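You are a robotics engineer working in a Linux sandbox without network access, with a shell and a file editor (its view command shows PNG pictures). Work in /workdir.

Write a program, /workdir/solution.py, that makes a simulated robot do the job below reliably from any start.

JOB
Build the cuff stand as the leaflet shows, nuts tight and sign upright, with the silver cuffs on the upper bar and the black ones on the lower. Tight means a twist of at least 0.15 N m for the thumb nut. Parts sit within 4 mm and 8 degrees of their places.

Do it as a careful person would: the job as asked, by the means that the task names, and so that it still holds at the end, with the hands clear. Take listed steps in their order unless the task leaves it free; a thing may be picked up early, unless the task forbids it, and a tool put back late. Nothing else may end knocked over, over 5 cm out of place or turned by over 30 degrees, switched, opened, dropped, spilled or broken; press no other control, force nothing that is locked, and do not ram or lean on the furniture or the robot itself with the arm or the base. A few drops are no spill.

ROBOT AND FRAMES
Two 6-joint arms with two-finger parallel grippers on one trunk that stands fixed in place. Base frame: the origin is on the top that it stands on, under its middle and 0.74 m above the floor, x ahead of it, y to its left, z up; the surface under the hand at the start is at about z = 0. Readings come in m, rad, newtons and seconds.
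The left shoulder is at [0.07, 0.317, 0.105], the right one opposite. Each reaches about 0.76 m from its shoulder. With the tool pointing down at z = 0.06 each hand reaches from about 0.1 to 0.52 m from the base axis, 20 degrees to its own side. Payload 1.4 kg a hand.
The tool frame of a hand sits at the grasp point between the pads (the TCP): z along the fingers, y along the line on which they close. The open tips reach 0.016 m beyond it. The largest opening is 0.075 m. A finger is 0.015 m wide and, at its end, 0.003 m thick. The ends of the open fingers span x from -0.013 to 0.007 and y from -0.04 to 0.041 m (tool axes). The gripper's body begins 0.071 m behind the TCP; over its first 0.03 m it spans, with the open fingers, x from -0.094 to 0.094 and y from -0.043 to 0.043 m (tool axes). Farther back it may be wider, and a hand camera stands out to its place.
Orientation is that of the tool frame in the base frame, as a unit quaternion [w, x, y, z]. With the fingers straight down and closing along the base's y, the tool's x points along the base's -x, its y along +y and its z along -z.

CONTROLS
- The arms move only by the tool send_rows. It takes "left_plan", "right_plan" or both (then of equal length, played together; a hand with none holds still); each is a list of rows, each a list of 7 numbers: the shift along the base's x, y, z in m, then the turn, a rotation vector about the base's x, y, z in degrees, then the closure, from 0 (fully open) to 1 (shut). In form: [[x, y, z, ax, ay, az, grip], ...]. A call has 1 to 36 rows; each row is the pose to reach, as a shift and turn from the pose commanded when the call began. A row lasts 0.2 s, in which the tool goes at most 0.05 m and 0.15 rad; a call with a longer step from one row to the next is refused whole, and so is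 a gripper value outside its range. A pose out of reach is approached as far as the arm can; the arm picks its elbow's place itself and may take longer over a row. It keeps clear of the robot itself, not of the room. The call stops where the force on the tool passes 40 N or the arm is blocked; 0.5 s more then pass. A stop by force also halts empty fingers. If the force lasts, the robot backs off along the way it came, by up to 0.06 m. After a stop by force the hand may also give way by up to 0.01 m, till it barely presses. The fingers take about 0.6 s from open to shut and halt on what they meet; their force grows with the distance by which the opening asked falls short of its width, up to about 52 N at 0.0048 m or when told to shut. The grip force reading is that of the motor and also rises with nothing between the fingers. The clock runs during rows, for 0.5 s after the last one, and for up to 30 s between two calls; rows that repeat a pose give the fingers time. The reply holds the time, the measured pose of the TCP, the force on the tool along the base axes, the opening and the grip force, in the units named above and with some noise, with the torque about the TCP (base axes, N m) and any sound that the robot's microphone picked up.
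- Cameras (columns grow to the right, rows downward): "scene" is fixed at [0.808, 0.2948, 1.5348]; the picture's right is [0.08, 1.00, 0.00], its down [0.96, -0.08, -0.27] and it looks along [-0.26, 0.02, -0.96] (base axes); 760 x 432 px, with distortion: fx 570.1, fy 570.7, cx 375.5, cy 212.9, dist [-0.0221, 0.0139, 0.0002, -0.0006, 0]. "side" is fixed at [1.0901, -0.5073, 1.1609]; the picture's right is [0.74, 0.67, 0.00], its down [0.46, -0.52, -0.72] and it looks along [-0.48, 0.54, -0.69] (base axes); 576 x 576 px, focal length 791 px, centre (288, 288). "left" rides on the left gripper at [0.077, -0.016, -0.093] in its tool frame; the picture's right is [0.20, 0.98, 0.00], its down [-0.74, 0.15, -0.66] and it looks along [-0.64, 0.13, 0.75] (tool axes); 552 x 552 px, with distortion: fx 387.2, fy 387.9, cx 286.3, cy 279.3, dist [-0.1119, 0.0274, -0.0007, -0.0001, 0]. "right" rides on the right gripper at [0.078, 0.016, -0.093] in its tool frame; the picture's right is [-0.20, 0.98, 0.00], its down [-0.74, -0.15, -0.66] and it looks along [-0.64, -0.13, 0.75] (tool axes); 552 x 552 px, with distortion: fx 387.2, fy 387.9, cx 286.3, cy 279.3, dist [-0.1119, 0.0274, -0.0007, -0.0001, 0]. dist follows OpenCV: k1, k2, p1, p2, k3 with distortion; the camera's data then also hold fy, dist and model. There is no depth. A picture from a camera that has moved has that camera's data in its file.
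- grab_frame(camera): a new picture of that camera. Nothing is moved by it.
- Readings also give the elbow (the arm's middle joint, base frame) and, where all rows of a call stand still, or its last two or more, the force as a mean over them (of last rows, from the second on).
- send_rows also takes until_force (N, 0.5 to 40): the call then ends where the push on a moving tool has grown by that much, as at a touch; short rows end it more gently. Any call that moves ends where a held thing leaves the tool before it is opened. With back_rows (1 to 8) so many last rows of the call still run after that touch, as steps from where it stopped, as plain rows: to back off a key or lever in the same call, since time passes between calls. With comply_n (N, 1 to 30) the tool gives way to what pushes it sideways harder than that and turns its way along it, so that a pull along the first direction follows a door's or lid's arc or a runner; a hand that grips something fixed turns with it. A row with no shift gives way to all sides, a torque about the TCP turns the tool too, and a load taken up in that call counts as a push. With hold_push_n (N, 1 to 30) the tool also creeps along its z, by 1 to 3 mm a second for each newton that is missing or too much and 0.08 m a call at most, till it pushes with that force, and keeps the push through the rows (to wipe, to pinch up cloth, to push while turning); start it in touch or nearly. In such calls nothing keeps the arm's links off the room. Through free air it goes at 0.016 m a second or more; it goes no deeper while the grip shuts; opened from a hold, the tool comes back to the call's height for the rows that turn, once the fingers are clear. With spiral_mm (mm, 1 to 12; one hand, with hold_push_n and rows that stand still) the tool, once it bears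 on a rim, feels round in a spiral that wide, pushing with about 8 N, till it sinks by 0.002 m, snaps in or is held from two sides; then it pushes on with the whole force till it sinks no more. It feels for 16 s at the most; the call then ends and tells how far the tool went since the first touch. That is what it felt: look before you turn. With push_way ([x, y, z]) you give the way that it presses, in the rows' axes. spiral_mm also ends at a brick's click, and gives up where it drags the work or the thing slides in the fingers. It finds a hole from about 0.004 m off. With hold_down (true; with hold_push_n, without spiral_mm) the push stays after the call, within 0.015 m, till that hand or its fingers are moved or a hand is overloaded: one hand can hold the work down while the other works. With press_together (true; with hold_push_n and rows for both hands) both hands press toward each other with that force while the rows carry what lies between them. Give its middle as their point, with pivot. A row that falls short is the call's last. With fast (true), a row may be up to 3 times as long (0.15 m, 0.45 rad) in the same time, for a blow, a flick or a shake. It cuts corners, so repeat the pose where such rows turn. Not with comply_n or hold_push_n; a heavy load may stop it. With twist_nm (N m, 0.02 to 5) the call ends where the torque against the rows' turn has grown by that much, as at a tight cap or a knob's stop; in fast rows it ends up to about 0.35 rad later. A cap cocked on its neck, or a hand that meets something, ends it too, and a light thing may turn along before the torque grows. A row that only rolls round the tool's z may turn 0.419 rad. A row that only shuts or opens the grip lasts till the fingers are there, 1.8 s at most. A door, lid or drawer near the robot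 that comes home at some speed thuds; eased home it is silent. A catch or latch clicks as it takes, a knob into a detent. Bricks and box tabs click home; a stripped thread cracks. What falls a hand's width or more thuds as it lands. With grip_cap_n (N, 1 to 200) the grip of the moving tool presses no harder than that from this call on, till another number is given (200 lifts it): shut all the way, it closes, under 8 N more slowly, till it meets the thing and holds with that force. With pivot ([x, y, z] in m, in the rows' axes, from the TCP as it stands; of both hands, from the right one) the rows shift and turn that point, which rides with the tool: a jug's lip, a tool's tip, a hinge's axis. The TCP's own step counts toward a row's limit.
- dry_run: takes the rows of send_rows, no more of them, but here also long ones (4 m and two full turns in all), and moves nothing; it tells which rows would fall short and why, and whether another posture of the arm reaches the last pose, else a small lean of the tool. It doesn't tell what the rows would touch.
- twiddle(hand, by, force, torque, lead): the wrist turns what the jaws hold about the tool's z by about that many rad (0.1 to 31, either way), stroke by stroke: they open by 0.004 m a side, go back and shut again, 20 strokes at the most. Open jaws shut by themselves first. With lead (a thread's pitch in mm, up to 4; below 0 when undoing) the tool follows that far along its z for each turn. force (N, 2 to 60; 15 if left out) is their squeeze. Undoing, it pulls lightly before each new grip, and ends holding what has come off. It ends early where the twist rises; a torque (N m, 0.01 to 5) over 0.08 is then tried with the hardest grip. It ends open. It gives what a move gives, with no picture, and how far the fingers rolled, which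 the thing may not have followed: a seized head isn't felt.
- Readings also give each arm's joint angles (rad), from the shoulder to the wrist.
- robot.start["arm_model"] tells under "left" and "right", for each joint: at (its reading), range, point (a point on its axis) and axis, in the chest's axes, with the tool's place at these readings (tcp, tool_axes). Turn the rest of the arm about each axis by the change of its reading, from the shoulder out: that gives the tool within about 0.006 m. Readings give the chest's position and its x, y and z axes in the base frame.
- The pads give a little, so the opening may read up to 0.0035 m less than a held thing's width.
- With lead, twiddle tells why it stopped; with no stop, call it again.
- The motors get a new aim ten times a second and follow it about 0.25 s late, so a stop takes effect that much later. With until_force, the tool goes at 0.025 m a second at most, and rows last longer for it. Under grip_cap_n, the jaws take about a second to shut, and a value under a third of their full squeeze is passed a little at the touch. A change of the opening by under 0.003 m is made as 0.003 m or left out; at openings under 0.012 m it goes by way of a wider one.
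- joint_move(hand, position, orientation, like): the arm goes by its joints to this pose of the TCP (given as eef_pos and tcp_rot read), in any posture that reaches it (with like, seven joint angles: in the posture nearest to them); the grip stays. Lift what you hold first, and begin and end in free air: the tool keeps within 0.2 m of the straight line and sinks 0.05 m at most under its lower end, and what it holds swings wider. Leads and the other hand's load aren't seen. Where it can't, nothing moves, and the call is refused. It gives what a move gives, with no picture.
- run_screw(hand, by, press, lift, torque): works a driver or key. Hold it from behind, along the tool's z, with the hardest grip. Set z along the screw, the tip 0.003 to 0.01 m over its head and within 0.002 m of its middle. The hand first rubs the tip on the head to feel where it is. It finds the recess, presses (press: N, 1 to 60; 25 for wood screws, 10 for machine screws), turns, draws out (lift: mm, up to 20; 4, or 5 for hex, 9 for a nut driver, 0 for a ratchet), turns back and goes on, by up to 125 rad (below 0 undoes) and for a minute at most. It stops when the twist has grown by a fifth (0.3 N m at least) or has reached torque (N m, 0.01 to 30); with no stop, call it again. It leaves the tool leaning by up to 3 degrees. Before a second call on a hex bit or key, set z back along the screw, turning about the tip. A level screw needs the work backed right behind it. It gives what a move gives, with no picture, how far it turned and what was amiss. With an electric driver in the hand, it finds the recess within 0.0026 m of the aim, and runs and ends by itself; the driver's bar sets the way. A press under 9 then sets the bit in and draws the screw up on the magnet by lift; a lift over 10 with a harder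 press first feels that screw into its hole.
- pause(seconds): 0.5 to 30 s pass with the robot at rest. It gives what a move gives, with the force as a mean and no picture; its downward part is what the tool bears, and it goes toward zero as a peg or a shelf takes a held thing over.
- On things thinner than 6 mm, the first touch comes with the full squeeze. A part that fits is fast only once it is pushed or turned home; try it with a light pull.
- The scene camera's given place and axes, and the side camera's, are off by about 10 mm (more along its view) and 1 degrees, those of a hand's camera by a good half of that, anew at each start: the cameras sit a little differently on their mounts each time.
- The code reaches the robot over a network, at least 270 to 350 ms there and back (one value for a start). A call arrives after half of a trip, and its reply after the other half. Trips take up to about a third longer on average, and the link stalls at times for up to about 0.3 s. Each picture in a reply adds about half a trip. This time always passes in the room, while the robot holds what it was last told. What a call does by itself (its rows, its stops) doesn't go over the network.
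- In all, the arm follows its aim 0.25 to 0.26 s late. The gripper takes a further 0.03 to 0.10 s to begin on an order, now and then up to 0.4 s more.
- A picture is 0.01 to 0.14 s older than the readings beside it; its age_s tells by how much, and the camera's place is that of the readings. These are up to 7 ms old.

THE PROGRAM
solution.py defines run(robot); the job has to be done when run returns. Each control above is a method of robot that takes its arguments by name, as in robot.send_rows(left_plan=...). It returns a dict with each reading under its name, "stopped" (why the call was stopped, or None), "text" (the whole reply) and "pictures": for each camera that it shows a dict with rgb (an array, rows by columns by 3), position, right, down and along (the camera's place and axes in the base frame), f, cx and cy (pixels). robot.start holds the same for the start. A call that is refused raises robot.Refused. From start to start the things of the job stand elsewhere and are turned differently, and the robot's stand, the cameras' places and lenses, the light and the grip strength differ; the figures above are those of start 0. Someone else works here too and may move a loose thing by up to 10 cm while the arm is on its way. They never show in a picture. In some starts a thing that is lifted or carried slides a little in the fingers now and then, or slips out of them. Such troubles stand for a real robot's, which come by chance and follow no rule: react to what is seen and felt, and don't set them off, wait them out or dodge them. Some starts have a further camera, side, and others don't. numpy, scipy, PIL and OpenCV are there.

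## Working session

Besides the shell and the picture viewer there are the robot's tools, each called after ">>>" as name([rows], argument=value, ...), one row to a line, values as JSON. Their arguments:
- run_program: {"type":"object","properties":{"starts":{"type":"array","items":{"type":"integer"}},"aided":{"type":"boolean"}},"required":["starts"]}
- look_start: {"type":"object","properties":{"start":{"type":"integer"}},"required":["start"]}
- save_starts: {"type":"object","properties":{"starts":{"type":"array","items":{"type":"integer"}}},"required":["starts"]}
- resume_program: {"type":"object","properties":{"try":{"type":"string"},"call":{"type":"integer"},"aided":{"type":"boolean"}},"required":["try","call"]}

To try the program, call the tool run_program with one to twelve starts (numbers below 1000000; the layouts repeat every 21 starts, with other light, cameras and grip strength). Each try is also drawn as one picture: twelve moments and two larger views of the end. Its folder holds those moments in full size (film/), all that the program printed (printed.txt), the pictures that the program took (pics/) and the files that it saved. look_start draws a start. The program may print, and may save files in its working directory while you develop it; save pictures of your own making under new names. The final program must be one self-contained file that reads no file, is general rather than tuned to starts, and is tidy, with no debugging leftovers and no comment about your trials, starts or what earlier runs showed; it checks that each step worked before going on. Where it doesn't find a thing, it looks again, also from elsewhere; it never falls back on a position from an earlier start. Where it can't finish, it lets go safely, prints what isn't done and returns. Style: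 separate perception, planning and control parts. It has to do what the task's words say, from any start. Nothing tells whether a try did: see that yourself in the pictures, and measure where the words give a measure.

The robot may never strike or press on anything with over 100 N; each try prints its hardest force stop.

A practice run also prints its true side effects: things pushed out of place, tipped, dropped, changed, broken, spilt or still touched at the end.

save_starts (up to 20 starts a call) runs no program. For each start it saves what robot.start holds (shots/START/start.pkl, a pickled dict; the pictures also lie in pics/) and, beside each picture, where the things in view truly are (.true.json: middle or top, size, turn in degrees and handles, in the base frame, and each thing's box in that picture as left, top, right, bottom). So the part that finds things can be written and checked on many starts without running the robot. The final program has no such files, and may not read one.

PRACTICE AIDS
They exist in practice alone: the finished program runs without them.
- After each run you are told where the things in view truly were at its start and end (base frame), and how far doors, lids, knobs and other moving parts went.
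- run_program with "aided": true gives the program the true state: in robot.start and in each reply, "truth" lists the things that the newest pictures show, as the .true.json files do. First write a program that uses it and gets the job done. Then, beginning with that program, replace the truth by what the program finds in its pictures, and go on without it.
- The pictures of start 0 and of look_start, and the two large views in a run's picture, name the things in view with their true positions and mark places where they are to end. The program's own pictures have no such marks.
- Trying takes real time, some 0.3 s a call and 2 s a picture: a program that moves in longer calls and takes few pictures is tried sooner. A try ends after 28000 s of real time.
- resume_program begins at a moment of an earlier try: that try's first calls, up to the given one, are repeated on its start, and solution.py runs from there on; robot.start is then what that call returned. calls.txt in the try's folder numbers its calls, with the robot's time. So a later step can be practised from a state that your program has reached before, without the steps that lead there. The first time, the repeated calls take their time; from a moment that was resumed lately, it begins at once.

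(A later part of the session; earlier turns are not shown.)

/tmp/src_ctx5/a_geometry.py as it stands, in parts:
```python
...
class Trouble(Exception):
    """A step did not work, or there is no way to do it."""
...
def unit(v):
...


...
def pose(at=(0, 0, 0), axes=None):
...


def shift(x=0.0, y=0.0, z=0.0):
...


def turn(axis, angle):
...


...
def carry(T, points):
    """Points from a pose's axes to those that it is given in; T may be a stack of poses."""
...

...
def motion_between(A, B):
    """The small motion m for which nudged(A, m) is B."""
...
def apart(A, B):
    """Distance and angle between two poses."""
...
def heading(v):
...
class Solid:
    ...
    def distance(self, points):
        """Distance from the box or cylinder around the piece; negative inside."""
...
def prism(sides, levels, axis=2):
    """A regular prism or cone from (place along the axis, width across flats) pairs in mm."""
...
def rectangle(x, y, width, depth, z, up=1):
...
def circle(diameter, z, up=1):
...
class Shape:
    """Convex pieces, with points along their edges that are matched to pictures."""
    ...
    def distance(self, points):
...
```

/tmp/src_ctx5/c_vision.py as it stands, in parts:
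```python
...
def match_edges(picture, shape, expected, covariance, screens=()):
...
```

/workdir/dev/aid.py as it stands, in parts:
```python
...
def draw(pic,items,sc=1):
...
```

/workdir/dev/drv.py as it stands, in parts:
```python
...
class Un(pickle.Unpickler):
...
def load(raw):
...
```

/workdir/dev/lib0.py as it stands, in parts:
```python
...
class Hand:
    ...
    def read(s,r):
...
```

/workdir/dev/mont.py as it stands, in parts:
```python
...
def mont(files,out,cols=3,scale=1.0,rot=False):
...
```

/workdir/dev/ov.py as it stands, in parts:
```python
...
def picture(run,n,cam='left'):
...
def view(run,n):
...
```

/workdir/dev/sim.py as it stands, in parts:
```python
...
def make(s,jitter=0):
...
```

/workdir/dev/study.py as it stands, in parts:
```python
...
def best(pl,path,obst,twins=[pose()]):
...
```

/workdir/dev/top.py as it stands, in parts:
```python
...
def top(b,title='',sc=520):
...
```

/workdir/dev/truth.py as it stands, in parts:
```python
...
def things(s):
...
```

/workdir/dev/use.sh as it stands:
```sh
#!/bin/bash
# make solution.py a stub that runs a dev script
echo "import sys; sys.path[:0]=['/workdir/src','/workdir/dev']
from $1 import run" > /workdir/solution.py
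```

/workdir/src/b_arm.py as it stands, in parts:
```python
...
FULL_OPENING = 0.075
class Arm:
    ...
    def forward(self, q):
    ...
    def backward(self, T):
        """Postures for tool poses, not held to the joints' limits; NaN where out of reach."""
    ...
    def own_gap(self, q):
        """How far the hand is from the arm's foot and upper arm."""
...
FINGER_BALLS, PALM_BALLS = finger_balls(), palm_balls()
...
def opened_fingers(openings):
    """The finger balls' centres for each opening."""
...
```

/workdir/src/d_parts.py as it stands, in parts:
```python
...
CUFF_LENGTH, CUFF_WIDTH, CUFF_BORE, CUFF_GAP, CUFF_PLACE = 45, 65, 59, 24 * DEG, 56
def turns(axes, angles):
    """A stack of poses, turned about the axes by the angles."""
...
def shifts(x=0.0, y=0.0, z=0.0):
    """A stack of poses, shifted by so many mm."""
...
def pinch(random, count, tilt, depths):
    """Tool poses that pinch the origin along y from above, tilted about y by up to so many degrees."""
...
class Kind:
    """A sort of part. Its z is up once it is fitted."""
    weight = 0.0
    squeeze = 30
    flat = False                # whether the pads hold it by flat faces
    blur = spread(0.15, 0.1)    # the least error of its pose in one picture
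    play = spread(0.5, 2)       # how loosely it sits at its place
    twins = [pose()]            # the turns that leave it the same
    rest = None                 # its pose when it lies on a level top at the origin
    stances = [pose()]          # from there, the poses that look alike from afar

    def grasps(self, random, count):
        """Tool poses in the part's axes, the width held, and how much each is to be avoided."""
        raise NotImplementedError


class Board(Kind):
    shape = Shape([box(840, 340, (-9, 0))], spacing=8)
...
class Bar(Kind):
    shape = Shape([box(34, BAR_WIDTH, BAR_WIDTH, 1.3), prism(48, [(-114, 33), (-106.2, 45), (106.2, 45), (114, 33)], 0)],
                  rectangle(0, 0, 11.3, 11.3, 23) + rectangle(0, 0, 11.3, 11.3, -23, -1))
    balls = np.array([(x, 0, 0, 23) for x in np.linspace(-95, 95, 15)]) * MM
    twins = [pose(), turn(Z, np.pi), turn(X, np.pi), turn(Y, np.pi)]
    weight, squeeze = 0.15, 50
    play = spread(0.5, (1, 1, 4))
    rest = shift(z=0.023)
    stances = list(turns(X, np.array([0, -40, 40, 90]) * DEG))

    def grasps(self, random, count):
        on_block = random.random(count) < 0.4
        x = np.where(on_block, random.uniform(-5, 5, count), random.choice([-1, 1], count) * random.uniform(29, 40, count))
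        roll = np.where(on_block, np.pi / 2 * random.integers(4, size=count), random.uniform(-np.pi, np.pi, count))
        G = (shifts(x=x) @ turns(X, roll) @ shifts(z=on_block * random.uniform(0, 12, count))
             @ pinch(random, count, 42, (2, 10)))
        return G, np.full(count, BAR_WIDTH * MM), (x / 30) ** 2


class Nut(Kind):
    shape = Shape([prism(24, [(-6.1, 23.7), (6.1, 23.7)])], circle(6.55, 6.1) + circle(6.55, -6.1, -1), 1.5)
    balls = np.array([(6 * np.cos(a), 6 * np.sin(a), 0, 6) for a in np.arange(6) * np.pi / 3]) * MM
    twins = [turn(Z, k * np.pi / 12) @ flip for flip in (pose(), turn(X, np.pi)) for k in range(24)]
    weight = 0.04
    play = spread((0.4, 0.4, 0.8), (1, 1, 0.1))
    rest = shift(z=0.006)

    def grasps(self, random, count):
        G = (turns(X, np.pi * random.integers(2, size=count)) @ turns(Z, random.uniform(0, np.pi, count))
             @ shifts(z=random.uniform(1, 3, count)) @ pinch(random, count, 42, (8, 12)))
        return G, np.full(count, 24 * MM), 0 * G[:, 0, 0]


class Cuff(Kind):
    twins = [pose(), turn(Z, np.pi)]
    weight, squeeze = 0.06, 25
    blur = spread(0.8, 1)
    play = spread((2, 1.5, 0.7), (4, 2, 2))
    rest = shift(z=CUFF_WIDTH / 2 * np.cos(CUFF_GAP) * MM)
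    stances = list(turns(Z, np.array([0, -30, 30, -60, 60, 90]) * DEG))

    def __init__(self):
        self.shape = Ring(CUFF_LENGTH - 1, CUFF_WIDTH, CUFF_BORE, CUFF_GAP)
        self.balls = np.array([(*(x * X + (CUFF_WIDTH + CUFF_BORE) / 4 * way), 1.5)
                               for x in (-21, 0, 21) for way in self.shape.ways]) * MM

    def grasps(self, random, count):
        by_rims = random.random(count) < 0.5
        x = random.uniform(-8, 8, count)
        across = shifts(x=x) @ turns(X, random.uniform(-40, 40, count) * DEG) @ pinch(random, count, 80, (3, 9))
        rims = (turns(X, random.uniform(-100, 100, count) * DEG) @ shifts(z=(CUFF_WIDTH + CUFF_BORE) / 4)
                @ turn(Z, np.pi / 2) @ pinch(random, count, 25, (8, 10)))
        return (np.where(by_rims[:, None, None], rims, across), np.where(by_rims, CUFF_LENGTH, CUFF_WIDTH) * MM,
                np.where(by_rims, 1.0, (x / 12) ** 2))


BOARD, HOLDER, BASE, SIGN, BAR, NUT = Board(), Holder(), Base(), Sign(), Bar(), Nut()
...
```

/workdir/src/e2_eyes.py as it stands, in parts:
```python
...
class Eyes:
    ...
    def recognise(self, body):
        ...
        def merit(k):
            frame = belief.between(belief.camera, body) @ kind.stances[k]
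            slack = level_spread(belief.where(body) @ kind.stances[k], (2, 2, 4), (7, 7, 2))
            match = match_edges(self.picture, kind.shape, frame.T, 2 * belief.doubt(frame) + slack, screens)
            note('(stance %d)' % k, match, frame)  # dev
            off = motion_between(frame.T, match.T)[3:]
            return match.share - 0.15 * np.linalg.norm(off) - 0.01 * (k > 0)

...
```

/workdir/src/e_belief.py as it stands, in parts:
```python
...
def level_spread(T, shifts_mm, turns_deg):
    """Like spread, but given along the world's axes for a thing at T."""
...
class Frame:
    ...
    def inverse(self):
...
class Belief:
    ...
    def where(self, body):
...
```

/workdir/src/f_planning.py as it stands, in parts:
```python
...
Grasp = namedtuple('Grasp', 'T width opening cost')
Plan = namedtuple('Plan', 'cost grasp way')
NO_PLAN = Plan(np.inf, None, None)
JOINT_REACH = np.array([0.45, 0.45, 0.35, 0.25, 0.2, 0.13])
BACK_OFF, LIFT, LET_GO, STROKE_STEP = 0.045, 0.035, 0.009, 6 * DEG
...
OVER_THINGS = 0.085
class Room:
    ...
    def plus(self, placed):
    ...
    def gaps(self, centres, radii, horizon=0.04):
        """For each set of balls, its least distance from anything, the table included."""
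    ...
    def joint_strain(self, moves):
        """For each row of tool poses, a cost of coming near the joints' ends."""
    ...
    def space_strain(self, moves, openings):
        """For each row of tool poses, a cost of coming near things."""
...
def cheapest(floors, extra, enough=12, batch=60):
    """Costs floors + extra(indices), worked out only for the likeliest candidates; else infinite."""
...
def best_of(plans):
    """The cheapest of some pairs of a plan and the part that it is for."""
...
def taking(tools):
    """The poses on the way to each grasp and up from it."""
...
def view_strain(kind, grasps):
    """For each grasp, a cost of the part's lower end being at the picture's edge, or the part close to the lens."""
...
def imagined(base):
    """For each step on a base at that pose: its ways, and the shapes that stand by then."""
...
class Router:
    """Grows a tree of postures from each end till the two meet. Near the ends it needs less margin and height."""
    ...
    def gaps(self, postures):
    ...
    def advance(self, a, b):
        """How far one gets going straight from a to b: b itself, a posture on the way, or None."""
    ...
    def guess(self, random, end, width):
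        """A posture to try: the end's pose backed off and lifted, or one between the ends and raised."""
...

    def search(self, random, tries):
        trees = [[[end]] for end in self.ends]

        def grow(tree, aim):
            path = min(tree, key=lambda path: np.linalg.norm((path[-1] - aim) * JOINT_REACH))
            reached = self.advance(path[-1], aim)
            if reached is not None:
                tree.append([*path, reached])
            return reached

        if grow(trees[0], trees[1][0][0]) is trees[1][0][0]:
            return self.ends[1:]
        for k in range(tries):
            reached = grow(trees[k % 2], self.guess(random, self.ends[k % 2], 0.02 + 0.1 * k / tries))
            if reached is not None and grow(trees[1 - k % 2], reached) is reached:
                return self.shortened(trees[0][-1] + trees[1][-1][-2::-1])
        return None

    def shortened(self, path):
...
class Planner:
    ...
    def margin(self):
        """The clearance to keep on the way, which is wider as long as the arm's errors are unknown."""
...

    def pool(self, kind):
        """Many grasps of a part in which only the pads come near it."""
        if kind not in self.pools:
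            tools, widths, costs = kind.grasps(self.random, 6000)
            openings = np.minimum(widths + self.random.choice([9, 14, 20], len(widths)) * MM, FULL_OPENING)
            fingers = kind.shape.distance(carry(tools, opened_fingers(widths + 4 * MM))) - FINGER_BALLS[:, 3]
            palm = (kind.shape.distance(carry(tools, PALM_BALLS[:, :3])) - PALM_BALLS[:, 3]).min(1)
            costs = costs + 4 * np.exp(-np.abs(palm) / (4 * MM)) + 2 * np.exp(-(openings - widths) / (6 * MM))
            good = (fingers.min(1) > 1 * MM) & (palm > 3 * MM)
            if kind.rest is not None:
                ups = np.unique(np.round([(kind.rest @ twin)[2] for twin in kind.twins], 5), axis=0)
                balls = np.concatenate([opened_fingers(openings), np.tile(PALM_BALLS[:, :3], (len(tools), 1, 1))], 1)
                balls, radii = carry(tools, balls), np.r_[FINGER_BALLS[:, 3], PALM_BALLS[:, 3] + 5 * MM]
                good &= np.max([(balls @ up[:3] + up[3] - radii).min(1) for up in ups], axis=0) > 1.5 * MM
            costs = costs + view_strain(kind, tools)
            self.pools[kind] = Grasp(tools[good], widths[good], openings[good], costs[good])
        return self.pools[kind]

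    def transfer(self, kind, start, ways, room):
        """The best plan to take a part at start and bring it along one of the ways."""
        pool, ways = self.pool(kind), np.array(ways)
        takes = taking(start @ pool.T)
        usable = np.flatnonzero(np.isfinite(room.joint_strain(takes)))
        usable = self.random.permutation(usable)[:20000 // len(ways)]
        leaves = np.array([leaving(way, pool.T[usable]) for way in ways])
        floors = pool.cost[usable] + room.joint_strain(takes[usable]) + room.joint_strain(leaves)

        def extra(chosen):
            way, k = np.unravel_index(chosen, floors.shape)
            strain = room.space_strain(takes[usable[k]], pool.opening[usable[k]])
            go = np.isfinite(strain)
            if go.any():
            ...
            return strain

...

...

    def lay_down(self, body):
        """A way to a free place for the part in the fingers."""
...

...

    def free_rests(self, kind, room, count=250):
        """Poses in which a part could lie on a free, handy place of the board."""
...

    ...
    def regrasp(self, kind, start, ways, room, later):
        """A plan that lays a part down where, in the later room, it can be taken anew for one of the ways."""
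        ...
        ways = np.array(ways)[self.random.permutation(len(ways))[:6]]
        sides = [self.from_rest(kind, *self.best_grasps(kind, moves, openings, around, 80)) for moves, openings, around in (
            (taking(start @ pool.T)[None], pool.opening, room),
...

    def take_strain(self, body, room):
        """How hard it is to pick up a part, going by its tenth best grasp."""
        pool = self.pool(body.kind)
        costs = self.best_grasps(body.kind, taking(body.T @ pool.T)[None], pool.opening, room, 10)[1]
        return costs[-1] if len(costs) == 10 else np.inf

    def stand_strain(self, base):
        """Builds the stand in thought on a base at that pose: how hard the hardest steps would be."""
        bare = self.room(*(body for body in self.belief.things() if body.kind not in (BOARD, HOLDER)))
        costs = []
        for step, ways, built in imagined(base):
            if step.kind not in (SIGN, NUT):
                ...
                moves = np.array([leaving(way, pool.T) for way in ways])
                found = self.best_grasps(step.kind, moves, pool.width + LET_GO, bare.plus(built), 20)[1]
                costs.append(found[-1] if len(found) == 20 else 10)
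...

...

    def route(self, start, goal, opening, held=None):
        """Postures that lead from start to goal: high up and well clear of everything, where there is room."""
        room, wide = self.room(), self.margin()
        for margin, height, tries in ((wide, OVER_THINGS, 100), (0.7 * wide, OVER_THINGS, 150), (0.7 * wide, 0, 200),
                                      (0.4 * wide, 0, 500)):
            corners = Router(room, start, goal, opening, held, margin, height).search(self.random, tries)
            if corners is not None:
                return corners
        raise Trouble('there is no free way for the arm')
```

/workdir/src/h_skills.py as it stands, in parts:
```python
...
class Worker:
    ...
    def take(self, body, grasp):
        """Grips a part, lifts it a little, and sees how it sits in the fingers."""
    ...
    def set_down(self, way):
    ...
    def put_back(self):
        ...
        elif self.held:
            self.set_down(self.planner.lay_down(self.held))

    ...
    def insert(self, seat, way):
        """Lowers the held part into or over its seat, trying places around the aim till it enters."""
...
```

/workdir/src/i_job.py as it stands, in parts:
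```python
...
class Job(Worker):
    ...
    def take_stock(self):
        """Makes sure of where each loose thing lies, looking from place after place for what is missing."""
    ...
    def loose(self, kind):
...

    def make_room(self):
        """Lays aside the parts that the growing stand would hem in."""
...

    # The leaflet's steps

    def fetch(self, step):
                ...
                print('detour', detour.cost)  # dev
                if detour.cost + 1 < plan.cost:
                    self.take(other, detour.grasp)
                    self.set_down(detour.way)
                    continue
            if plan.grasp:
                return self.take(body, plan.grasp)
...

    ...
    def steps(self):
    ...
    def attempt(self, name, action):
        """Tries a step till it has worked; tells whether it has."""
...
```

View /workdir/dev/m.png

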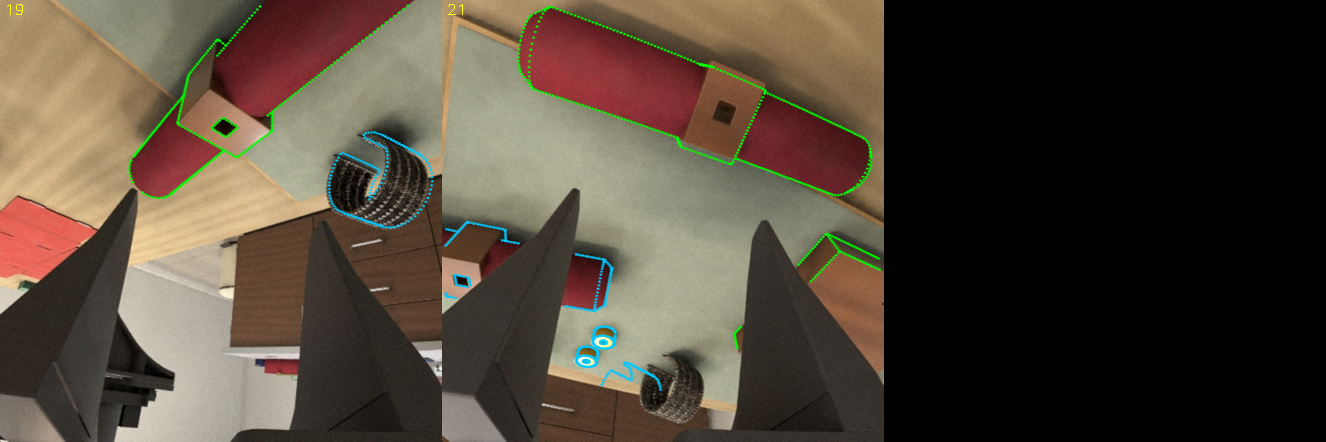

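```bash
cd /workdir && cat > dev/t21.py <<'EOF'
from ov import *
from truth import things
print([(s,t['tilt'],t['foot_top_z']) for s in range(21) for t in things(s) if t['name']=='velvet bar' and t['tilt']>3])
def barshape(k): return Shape([box(34, BAR_WIDTH, BAR_WIDTH, 1.3), prism(48, [(-114, 33), (-106.2, 45), (106.2, 45), (114, 33)], 0)], k*(rectangle(0, 0, 11.3, 11.3, 23) + rectangle(0, 0, 11.3, 11.3, -23, -1)))
run,n='34_6',21; v=view(run,n); pic=picture(run,n)
i=min((i for i,t in enumerate(v['things']) if t[1]=='bar'),key=lambda i:np.linalg.norm(v['things'][i][2][:2,3])); W=v['world']@v['things'][i][2]
W=shift(*W[:2,3],.032)@turn(Z,heading(W[:3,0])); ims=[]
for k in (1,3):
    sh=barshape(k); best=[]
    for roll in (0,-20,20,-40,40,90):
        T=W@turn(X,roll*DEG); m=match_edges(pic,sh,inverse(v['world'])@T,level_spread(T,(7,7,4),(7,7,4.5)),v['screens'](i)); best.append(m)
        print(k,roll,'%.2f'%m.share,motion_between(inverse(v['world'])@T,m.T)*K)
    ims.append(draw(pic,[(sh,max(best,key=lambda m:m.share).T,v['screens'](i),(0,255,0))],1.5)[:400])
mont(ims,'/workdir/dev/m.png',2)
EOF
python3 dev/t21.py
```

```text
[(0, 12, [0.0, 0.054]), (1, 12, [0.0, 0.055]), (6, 14, [-0.002, 0.059]), (9, 13, [0.0, 0.055]), (15, 13, [0.0, 0.055])]
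1 0 0.71 [-0.03  0.   -1.93 -3.74  1.4   0.05]
1 -20 0.88 [-0.1   0.64 -1.82  6.34  1.28  0.4 ]
1 20 0.66 [ 0.19 -0.56 -1.58 -6.    1.56 -0.51]
1 -40 0.67 [ 0.16  1.1  -1.29  2.4   1.27  0.98]
1 40 0.66 [ 0.1  -1.09 -1.33 -1.01  1.19 -1.01]
1 90 0.73 [ 0.07 -1.83 -0.02 -3.65  0.04 -1.51]
3 0 0.68 [-0.06 -0.   -1.94 -3.99  1.37  0.06]
3 -20 0.89 [-0.1   0.64 -1.82  6.35  1.28  0.4 ]
3 20 0.62 [ 0.24 -0.53 -1.54 -6.1   1.61 -0.54]
3 -40 0.63 [ 0.13  1.15 -1.32 -1.09  1.22  1.01]
3 40 0.60 [ 0.11 -1.08 -1.33 -0.73  1.2  -1.02]
3 90 0.73 [ 0.07 -1.83 -0.02 -3.63  0.04 -1.51]
```

View /workdir/dev/m.png

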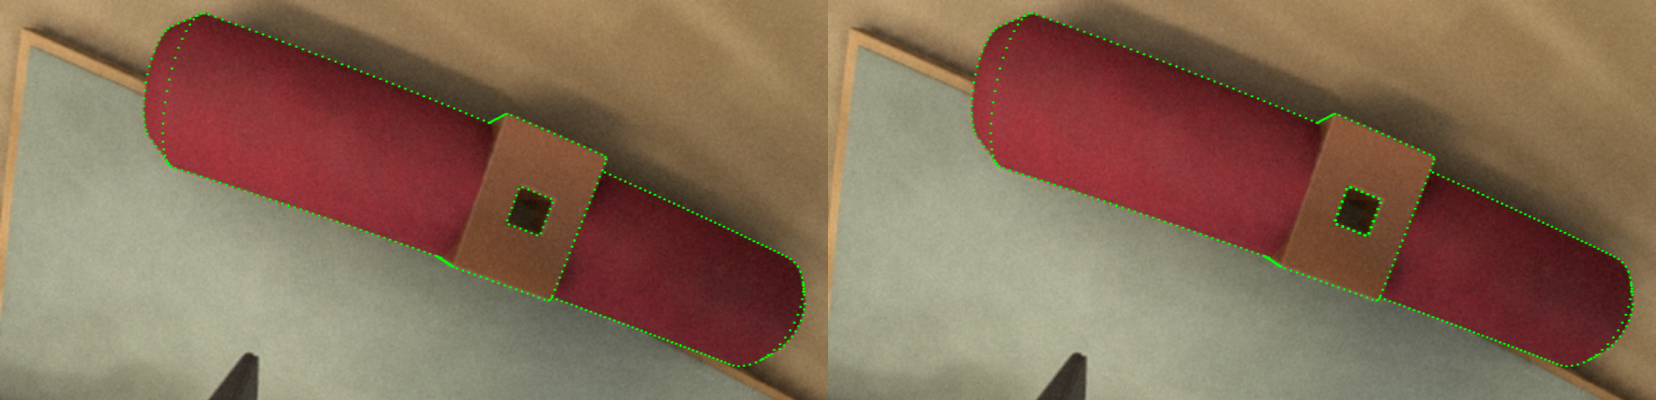

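```bash
cd /workdir && python3 - <<'EOF'
def sub(p,*pairs):
    s=open(p).read()
    for a,b in pairs:
        assert s.count(a)==1,(p,a,s.count(a)); s=s.replace(a,b)
    open(p,'w').write(s)
open('/workdir/dev/ed.py','w').write('''def sub(p,*pairs):
    p='/workdir/src/'+p; s=open(p).read()
    for a,b in pairs:
        assert s.count(a)==1,(p,a,s.count(a)); s=s.replace(a,b)
    open(p,'w').write(s)
def between(p,a,b,new):
    p='/workdir/src/'+p; s=open(p).read(); assert s.count(a)==1,(p,a,s.count(a)); i=s.index(a); j=s.index(b,i+1) if b else len(s)
    open(p,'w').write(s[:i]+new+s[j:])
''')
import sys; sys.path.insert(0,'dev')
from ed import *
sub('d_parts.py',
("""    stances = [pose()]          # from there, the poses that look alike from afar

    def grasps(self, random, count):
        \"\"\"Tool poses in the part's axes, the width held, and how much each is to be avoided.\"\"\"
""","""    stances = [pose()]          # from there, the poses that look alike from afar
    askew = []                  # from there, the poses in which it may be let go if the hand cannot lay it level

    def grasps(self, random, count, rough):
        \"\"\"Tool poses in the part's axes, the width held, and how much each is to be avoided.

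        Rough grasps are good enough for shifting the part, though not for fitting it.\"\"\"
"""),
("""    def grasps(self, random, count):
        x, z = random""","""    def grasps(self, random, count, rough):
        x, z = random"""),
("""    def grasps(self, random, count):
        z = random.uniform(12""","""    def grasps(self, random, count, rough):
        z = random.uniform(12"""),
("rectangle(0, 0, 11.3, 11.3, 23) + rectangle(0, 0, 11.3, 11.3, -23, -1))","2 * (rectangle(0, 0, 11.3, 11.3, 23) + rectangle(0, 0, 11.3, 11.3, -23, -1)))"),
("np.array([0, -40, 40, 90])","np.array([0, -14, 14, -30, 30, 90])"),
("""    def grasps(self, random, count):
        on_block = random.random(count) < 0.4
        x = np.where(on_block, random.uniform(-5, 5, count), random.choice([-1, 1], count) * random.uniform(29, 40, count))
""","""    def grasps(self, random, count, rough):
        on_block = random.random(count) < (0.1 if rough else 0.4)
        x = random.choice([-1, 1], count) * random.uniform(29, 85 if rough else 40, count)
        x = np.where(on_block, random.uniform(-5, 5, count), x)
"""),
("""    rest = shift(z=0.006)

    def grasps(self, random, count):
""","""    rest = shift(z=0.006)
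    askew = list(turns(X, np.array([12, 24]) * DEG))

    def grasps(self, random, count, rough):
"""),
("pinch(random, count, 42, (8, 12)))\n        return G, np.full(count, 24","pinch(random, count, 75 if rough else 42, (8, 12)))\n        return G, np.full(count, 24"),
("""60, 90]) * DEG))

    def __init__""","""60, 90]) * DEG))
    askew = [*turns(Y, np.array([-10, 10]) * DEG), *turns(X, np.array([-15, 15, -70, 70]) * DEG)]

    def __init__"""),
)
between('d_parts.py',"    def grasps(self, random, count):\n        by_rims","\n\nBOARD, HOLDER",'''    def grasps(self, random, count, rough):
        by_rims = rough & (random.random(count) < 0.3)
        x = random.uniform(-8, 8, count)
        roll = random.uniform(-50, 50, count) + 180 * rough * random.integers(2, size=count)
        across = shifts(x=x) @ turns(X, roll * DEG) @ pinch(random, count, 80, (3, 9))
        rims = (turns(X, random.uniform(-130, 130, count) * DEG) @ shifts(z=(CUFF_WIDTH + CUFF_BORE) / 4)
                @ turn(Z, np.pi / 2) @ pinch(random, count, 30, (-6, 1)))
        return (np.where(by_rims[:, None, None], rims, across), np.where(by_rims, CUFF_LENGTH, CUFF_WIDTH) * MM,
                np.where(by_rims, 2.0, (x / 12) ** 2))
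''')
sub('e2_eyes.py',("return match.share - 0.15 * np.linalg.norm(off) - 0.01 * (k > 0)","return match.share - 0.15 * np.linalg.norm(off) - 0.04 * apart(pose(), kind.stances[k])[1]"))
between('f_planning.py',"    def pool(self, kind):","    def transfer(",'''    def pool(self, kind, rough=False):
        """Many grasps of a part in which only the pads come near it."""
        if (kind, rough) not in self.pools:
            tools, widths, costs = kind.grasps(self.random, 12000 if rough else 6000, rough)
            openings = np.minimum(widths + self.random.choice([9, 14, 20], len(widths)) * MM, FULL_OPENING)
            fingers = kind.shape.distance(carry(tools, opened_fingers(widths + 4 * MM))) - FINGER_BALLS[:, 3]
            palm = (kind.shape.distance(carry(tools, PALM_BALLS[:, :3])) - PALM_BALLS[:, 3]).min(1)
            costs = costs + 4 * np.exp(-np.abs(palm) / (4 * MM)) + 2 * np.exp(-(openings - widths) / (6 * MM))
            good = (fingers.min(1) > 1 * MM) & (palm > 3 * MM)
            if kind.rest is not None and not rough:
                ups = np.unique(np.round([(kind.rest @ twin)[2] for twin in kind.twins], 5), axis=0)
                balls = np.concatenate([opened_fingers(openings), np.tile(PALM_BALLS[:, :3], (len(tools), 1, 1))], 1)
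                balls, radii = carry(tools, balls), np.r_[FINGER_BALLS[:, 3], PALM_BALLS[:, 3] + 5 * MM]
                good &= np.max([(balls @ up[:3] + up[3] - radii).min(1) for up in ups], axis=0) > 1.5 * MM
            costs = costs + view_strain(kind, tools) * (0.3 if rough else 1)
            self.pools[kind, rough] = Grasp(tools[good], widths[good], openings[good], costs[good])
        return self.pools[kind, rough]

''')
between('f_planning.py',"    def lay_down(self, body):","    def free_rests(",'''    def way_down(self, kind, grasp, rests, room):
        """The best plan to lay a part down at one of the rests: level, or else as little askew as the grasp allows."""
        best, twins = NO_PLAN, np.array(kind.twins)
        for stance in (pose(), *kind.askew):
            stance = shift(z=-carry(kind.rest @ stance, kind.shape.points)[:, 2].min()) @ stance
            penalty = 8 * apart(pose(), stance)[1]
            upright = twins[np.argsort((kind.rest @ stance @ twins @ grasp.T)[:, 2, 2])[:2]]
            ends = (rests[:, None] @ inverse(kind.rest) @ pose(stance[:3, 3]) @ kind.rest
                    @ pose(axes=stance[:3, :3]) @ upright).reshape(-1, 4, 4)
            if len(ends) and penalty < best.cost:
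                moves = taking(ends @ grasp.T)
                costs = penalty + cheapest(room.joint_strain(moves), lambda k: room.space_strain(
                    moves[k], np.full(len(k), min(grasp.width + LET_GO, FULL_OPENING))), 1)
                if costs.min() < best.cost:
                    best = Plan(costs.min(), grasp, np.array([shift(z=LIFT), pose()]) @ ends[costs.argmin()])
        return best

    def lay_down(self, body, grasp):
        """A way to a free place for the part in the fingers."""
        room = self.room(lenient=True)
        plan = self.way_down(body.kind, grasp._replace(T=inverse(body.T)), self.free_rests(body.kind, room), room)
        if not plan.grasp:
            raise Trouble(f'there is no free place for the {body.name}')
        return plan.way

    def rescue(self, body, later):
        """A plan that brings a part which is hard to get at to a place that is free in the later room."""
        pool, rests = self.pool(body.kind, rough=True), self.free_rests(body.kind, later, 120)
        indices, costs = self.best_grasps(pool, taking(body.T @ pool.T)[None], pool.opening, self.room(body), 60)
        plans = [self.way_down(body.kind, Grasp(*(field[k] for field in pool)), rests, later) for k in indices[::3]]
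        return min((plan._replace(cost=plan.cost + cost) for plan, cost in zip(plans, costs[::3])),
                   key=lambda plan: plan.cost, default=NO_PLAN)

    def best_grasps(self, pool, moves, openings, room, count=40):
        """The pool's indices that serve best for one of the stacks of moves, and their costs."""
        floors = pool.cost + room.joint_strain(moves)
        floors = floors + self.random.random(floors.shape)
        flat, openings = moves.reshape(-1, *moves.shape[2:]), np.tile(openings, len(moves))
        costs = cheapest(floors.ravel(), lambda k: room.space_strain(flat[k], openings[k]), 2 * count)
        costs = costs.reshape(floors.shape).min(0)
        best = np.argsort(costs)[:min(count, np.isfinite(costs).sum())]
        return best, costs[best]

''')
sub('f_planning.py',("self.best_grasps(kind, moves, openings, around, 80)","self.best_grasps(pool, moves, openings, around, 80)"),
("self.best_grasps(body.kind, taking(body.T @ pool.T)[None], pool.opening, room, 10)","self.best_grasps(pool, taking(body.T @ pool.T)[None], pool.opening, room, 10)"),
("self.best_grasps(step.kind, moves,","self.best_grasps(pool, moves,"))
sub('h_skills.py',("self.planner.lay_down(self.held)","self.planner.lay_down(self.held, self.grasp)"))
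between('i_job.py',"    def make_room(self):","    # The leaflet's steps",'''    def shift_part(self, body, plan):
        self.take(body, plan.grasp)
        self.set_down(plan.way)

    def make_room(self):
        """Lays aside the parts that are hard to get at, or will be once the stand has grown."""
        base, planner = self.belief.base, self.planner
        self.take_stock()
        last_steps = {step.kind: (ways, built) for step, ways, built in imagined(base.T) if step.kind is not SIGN}
        for kind, (ways, built) in last_steps.items():
            for body in self.loose(kind):
                later = planner.room(body).plus(built)
                if planner.take_strain(body, later) > 5:
                    plan = planner.regrasp(kind, body.T, ways, planner.room(body), later)
                    plan = plan if plan.cost < 7 else min(plan, planner.rescue(body, later), key=lambda plan: plan.cost)
                    print('aside', body.name, planner.take_strain(body, later), plan.cost)  # dev
                    if plan.grasp:
                        self.shift_part(body, plan)

''')
sub('i_job.py',("""                if detour.cost + 1 < plan.cost:
                    self.take(other, detour.grasp)
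                    self.set_down(detour.way)
                    continue
""","""                if not (plan.grasp or detour.grasp):
                    detour, other = best_of((planner.rescue(body, room), body) for body, _, room in parts)
                    print('detour rescue', detour.cost)  # dev
                if detour.cost + 1 < plan.cost:
                    self.shift_part(other, detour)
                    continue
"""))
EOF
time bash dev/simall.sh 1 9 15 | cut -c1-600
```

```text
1 OK | r 0.31 brg 15 rel 56 910s cpu 44s | carry 9.7 aside nut inf 2.7 aside silver cuff inf 5.2 aside silver cuff inf 5.0 @sign 0.5 @short /4.3 1.9 @tall /4.6 2.5 @lbar 1.0 @ubar 3.5 @lnut 1.2 @unut 2.3 @1silver 1.2 @2silver 1.3 @1black 0.9 @2black 3.5 
9 FAIL | r 0.26 brg 10 rel 56 1001s cpu 129s | carry 8.1 aside nut inf 3.8 aside nut inf 2.5 @sign 0.4 @short /2.8 1.5 @tall /3.8 1.9 @lbar 1.0 @ubar 3.9 @lnut 0.5 @unut 1.6 @1silver 0.8 @2silver 2.2 @1black 0.8 @2black /2.3 1.2 1.2 1.2 1.2 1.2 1.2 ['there is no free way for the arm', 'there is no free way for the arm', 'there is no free way for the arm', 'there is no free way for the arm', 'there is no free way for the arm', 'there is no free way for the arm']
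15 OK | r 0.29 brg 18 rel 35 947s cpu 43s | carry 8.3 aside bar inf 5.1 aside nut inf 2.7 aside nut inf 4.0 @sign 0.4 @short /2.6 1.1 @tall /2.5 1.1 @lbar 1.1 @ubar 3.2 @lnut 0.7 @unut 1.4 @1silver 0.9 @2silver 1.6 @1black 0.8 @2black /1.8 1.1 
real	3m36.848s
user	3m35.084s
sys	0m1.535s
```

```bash
cd /workdir && cat > dev/t22.py <<'EOF'
from sim import *
import f_planning,drv
from top import top
from mont import mont
route=Planner.route; n=[0]
def route2(p,start,goal,opening,held=None):
    try: return route(p,start,goal,opening,held)
    except Trouble:
        pools,p.pools=p.pools,{}
        with open('/workdir/dev/route_%s.pkl'%sys.argv[1],'wb') as f: drv.Pk(f).dump((p,start,goal,opening,held))
        sys.stdout=sys.__stdout__; print(sys.argv[1],'saved',[l.name for l in traceback.extract_stack()[-6:]]); os._exit(0) if sys.stdout.flush() is None else 0
Planner.route=route2
job=make(int(sys.argv[1]))
with contextlib.redirect_stdout(io.StringIO()):
    for name,f in job.steps()[:-1]:
        if not job.attempt(name,f): break
EOF
(python3 dev/t22.py 9 & (python3 dev/t22.py 12; python3 dev/t22.py 20); wait); ls dev/route_*
```

```text
9 saved ['put_on', 'slide_on', 'approach', 'come_near', 'travel', 'route2']
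dev/route_9.pkl
```

```bash
cd /workdir && cat > dev/t23.py <<'EOF'
from sim import *
import drv
from top import top
p,start,goal,opening,held=drv.Un.__call__ and None or (lambda u:(setattr(u,'robot',None),u.load())[1])(drv.Un(open('/workdir/dev/route_%s.pkl'%sys.argv[1],'rb')))
b=p.belief; room=p.room(); print(start/DEG,goal/DEG,opening,p.margin())
r=Router(room,start,goal,opening,held,.018,.085); print(r.gaps(r.ends)*1000)
T=b.arm.forward(goal); print(T.round(2), b.arm.own_gap(goal))
for d in [Z*.01,Z*.03,Z*.06,Z*.1,-T[:3,2]*.02,-T[:3,2]*.05,X*.02,Y*.02,-Y*.02,-X*.02]:
    q=b.arm.backward(pose(d)@T); print(d,b.arm.room(q)/DEG,r.gaps(q[None])*1000,b.arm.own_gap(q)*1000)
rnd=np.random.default_rng(0)
for m in (.018,.012,.007,.004):
    r=Router(room,start,goal,opening,held,m,0)
    for e in (0,1):
        res=[r.advance(r.ends[e],r.guess(rnd,r.ends[e],.05)) for _ in range(60)]; print(m,e,sum(x is not None for x in res),[round(np.linalg.norm((x-r.ends[e])*JOINT_REACH),2) for x in res if x is not None][:12])
im=top(b)
for q in (start,goal):
    for c,rad in zip(carry(b.arm.forward(q),np.vstack([HAND_BALLS,held])[:,:3]),np.vstack([HAND_BALLS,held])[:,3]): cv2.circle(im,np.int32([(c[1]+.2)*520,c[0]*520]),int(rad*520),(255,100,0),1)
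cv2.imwrite('/workdir/dev/m.png',im)
EOF
python3 dev/t23.py 9
```

```text
[ 44.97  29.39  81.52  58.46 110.57 -38.06] [ -2.54 -34.99 132.5   75.87 112.13 -27.05] 0.064 0.018
[[34.87 43.87]
 [13.66 88.18]]
[[-0.92  0.38  0.09  0.16]
 [ 0.38  0.84  0.38  0.39]
 [ 0.07  0.39 -0.92  0.13]
 [ 0.    0.    0.    1.  ]] 0.018553165143208795
[0.   0.   0.01] 10.024340856984669 [[12.91 98.18]] 20.31950959730046
[0.   0.   0.03] 5.918125581511388 [[ 15.26 118.18]] 27.572194562722565
[0.   0.   0.06] -0.08123585751624872 [[ 22.95 148.18]] 38.200062508782125
[0.  0.  0.1] -8.00510120954651 [[ 29.44 188.18]] 56.594805258842484
[-0.   -0.01  0.02] 6.831233853018339 [[ 17.23 106.58]] 20.225853441297346
[-0.   -0.02  0.05] -0.8946032660970521 [[ 16.12 134.19]] 19.11966353378152
[0.02 0.   0.  ] 14.76372148072517 [[ 1.76 88.18]] 32.68819530546146
[0.   0.02 0.  ] 13.21119989753839 [[-4.55 88.18]] 29.478418212333985
[-0.   -0.02 -0.  ] 9.134191773726297 [[ 6.52 88.18]] 9.521353292776615
[-0.02 -0.   -0.  ] 8.711351902760152 [[-2.97 88.18]] 1.5098138752287424
0.018 0 60 [np.float64(0.17), np.float64(0.04), np.float64(0.21), np.float64(0.28), np.float64(0.25), np.float64(0.17), np.float64(0.18), np.float64(0.38), np.float64(0.42), np.float64(0.3), np.float64(0.2), np.float64(0.11)]
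0.018 1 0 []
0.012 0 60 [np.float64(0.3), np.float64(0.39), np.float64(0.4), np.float64(0.16), np.float64(0.24), np.float64(0.09), np.float64(0.12), np.float64(0.29), np.float64(0.11), np.float64(0.23), np.float64(0.18), np.float64(0.18)]
0.012 1 6 [np.float64(0.01), np.float64(0.02), np.float64(0.01), np.float64(0.01), np.float64(0.01), np.float64(0.01)]
0.007 0 60 [np.float64(0.26), np.float64(0.12), np.float64(0.22), np.float64(0.28), np.float64(0.38), np.float64(0.16), np.float64(0.27), np.float64(0.16), np.float64(0.18), np.float64(0.32), np.float64(0.24), np.float64(0.24)]
0.007 1 18 [np.float64(0.02), np.float64(0.05), np.float64(0.01), np.float64(0.01), np.float64(0.01), np.float64(0.01), np.float64(0.01), np.float64(0.01), np.float64(0.02), np.float64(0.01), np.float64(0.01), np.float64(0.01)]
0.004 0 60 [np.float64(0.14), np.float64(0.3), np.float64(0.28), np.float64(0.42), np.float64(0.05), np.float64(0.31), np.float64(0.19), np.float64(0.17), np.float64(0.06), np.float64(0.07), np.float64(0.28), np.float64(0.45)]
0.004 1 53 [np.float64(0.01), np.float64(0.01), np.float64(0.05), np.float64(0.02), np.float64(0.02), np.float64(0.01), np.float64(0.01), np.float64(0.01), np.float64(0.03), np.float64(0.01), np.float64(0.01), np.float64(0.02)]
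```

View /workdir/dev/m.png

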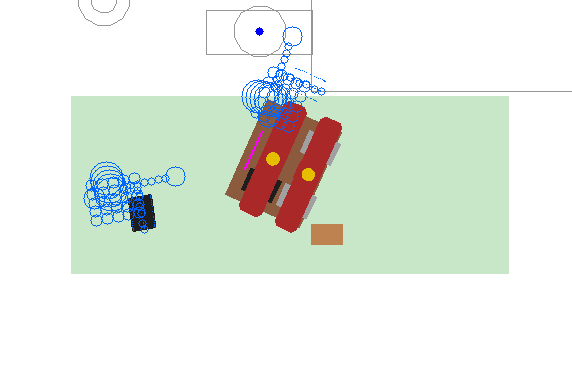

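```bash
cd /workdir && python3 - <<'EOF'
import sys; sys.path.insert(0,'dev')
from ed import *
sub('f_planning.py',("""    def search(self, random, tries):
        trees = [[[end]] for end in self.ends]
""","""    def escape(self, random, end):
        \"\"\"Small steps from a cramped end, each to where there is more room and the arm is more nearly raised.\"\"\"
        path = [end]
        while len(path) < 25:
            steps = path[-1] + np.vstack([np.zeros(6), 0.012 * unit(random.standard_normal((150, 6))) / JOINT_REACH])
            gaps, to_go = self.gaps(steps)[:, 0], np.linalg.norm(((steps - self.RAISED) * JOINT_REACH)[:, 1:], axis=1)
            best = np.argmax(gaps - 0.4 * to_go + 0.1 * np.minimum(self.room.arm.room(steps) - 5 * DEG, 0))
            if best == 0 or gaps[0] > 0.039:
                break
            path.append(steps[best])
        return np.array(path)

    def search(self, random, tries):
        trees = [[[end]] for end in self.ends]
"""))
between('f_planning.py',"    def route(self, start, goal",None,'''    def route(self, start, goal, opening, held=None):
        """Postures that lead from start to goal: high up and well clear of everything, where there is room."""
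        room, wide = self.room(), self.margin()
        router = Router(room, start, goal, opening, held, wide, OVER_THINGS)
        corners = router.search(self.random, 100)
        if corners is not None:
            return corners
        out, into = (router.escape(self.random, end) for end in (start, goal))
        for margin, height, tries in ((wide, OVER_THINGS, 100), (0.7 * wide, 0, 200), (0.4 * wide, 0, 400)):
            corners = Router(room, out[-1], into[-1], opening, held, margin, height).search(self.random, tries)
            if corners is not None:
                router = Router(room, start, goal, opening, held, 0.8 * margin, height)
                return router.shortened([*out, *corners[:-1], *into[::-1]])
        raise Trouble('there is no free way for the arm')
''')
EOF
cat > dev/t23.py <<'EOF'
from sim import *
import drv
u=drv.Un(open('/workdir/dev/route_%s.pkl'%sys.argv[1],'rb')); u.robot=None; p,start,goal,opening,held=u.load()
b=p.belief; room=p.room(); r=Router(room,start,goal,opening,held,.018,.085)
for k in range(3):
    t=time.time(); e=r.escape(p.random,goal); print(r.gaps(e)[:,0]*1000,e[-1]/DEG,time.time()-t)
    t=time.time(); c=np.vstack([start,p.route(start,goal,opening,held)]); print(len(c),[round(r.gaps(np.linspace(a,d,30))[:,0].min()*1000) for a,d in zip(c,c[1:])],time.time()-t)
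EOF
python3 dev/t23.py 9
```

```text
[13.66 15.11 14.28 13.53 16.29 16.99 16.99 17.51 17.74 19.24 19.79 23.23 21.83 24.83 27.34 32.92 36.76 38.   37.93 36.54 36.7  39.17] [-10.93 -32.73 112.89  85.56 120.84 -14.09] 1.043548822402954
7 [24, 22, 22, 16, 16, 14] 3.988651990890503
[13.66 14.87 15.7  15.73 16.53 17.82 19.13 21.26 23.17 22.94 25.6  25.65 32.34 33.19 33.12 34.64 34.86 36.44 36.31 37.69 38.37 36.29 36.8  36.53 34.7 ] [-16.84 -29.63 112.63  83.02 116.42 -12.76] 1.0999414920806885
4 [35, 15, 7] 6.9719557762146
[13.66 13.88 13.43 13.43 14.19 14.36 15.09 15.34 16.12 12.92 16.   16.12 18.75 22.38 23.51 25.61 30.64 33.3  36.15 37.62 37.78 39.38] [-14.29 -31.17 112.43  85.84 116.72 -16.72] 0.9320402145385742
6 [35, 17, 26, 8, 14] 6.708731412887573
```

```bash
cd /workdir && python3 - <<'EOF'
import sys; sys.path.insert(0,'dev')
from ed import *
sub('f_planning.py',("""                router = Router(room, start, goal, opening, held, 0.8 * margin, height)
                return router.shortened([*out, *corners[:-1], *into[::-1]])""","""                return Router(room, start, goal, opening, held, 0.75 * wide, height).shortened(
                    [*out, *corners[:-1], *into[::-1]])"""))
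EOF
python3 dev/t23.py 9 | grep -v "^\["; bash dev/use.sh x3
```

```text
6 [24, 22, 22, 14, 14] 3.537146806716919
5 [35, 15, 14, 14] 9.855039596557617
6 [35, 17, 26, 17, 14] 10.919519424438477
```

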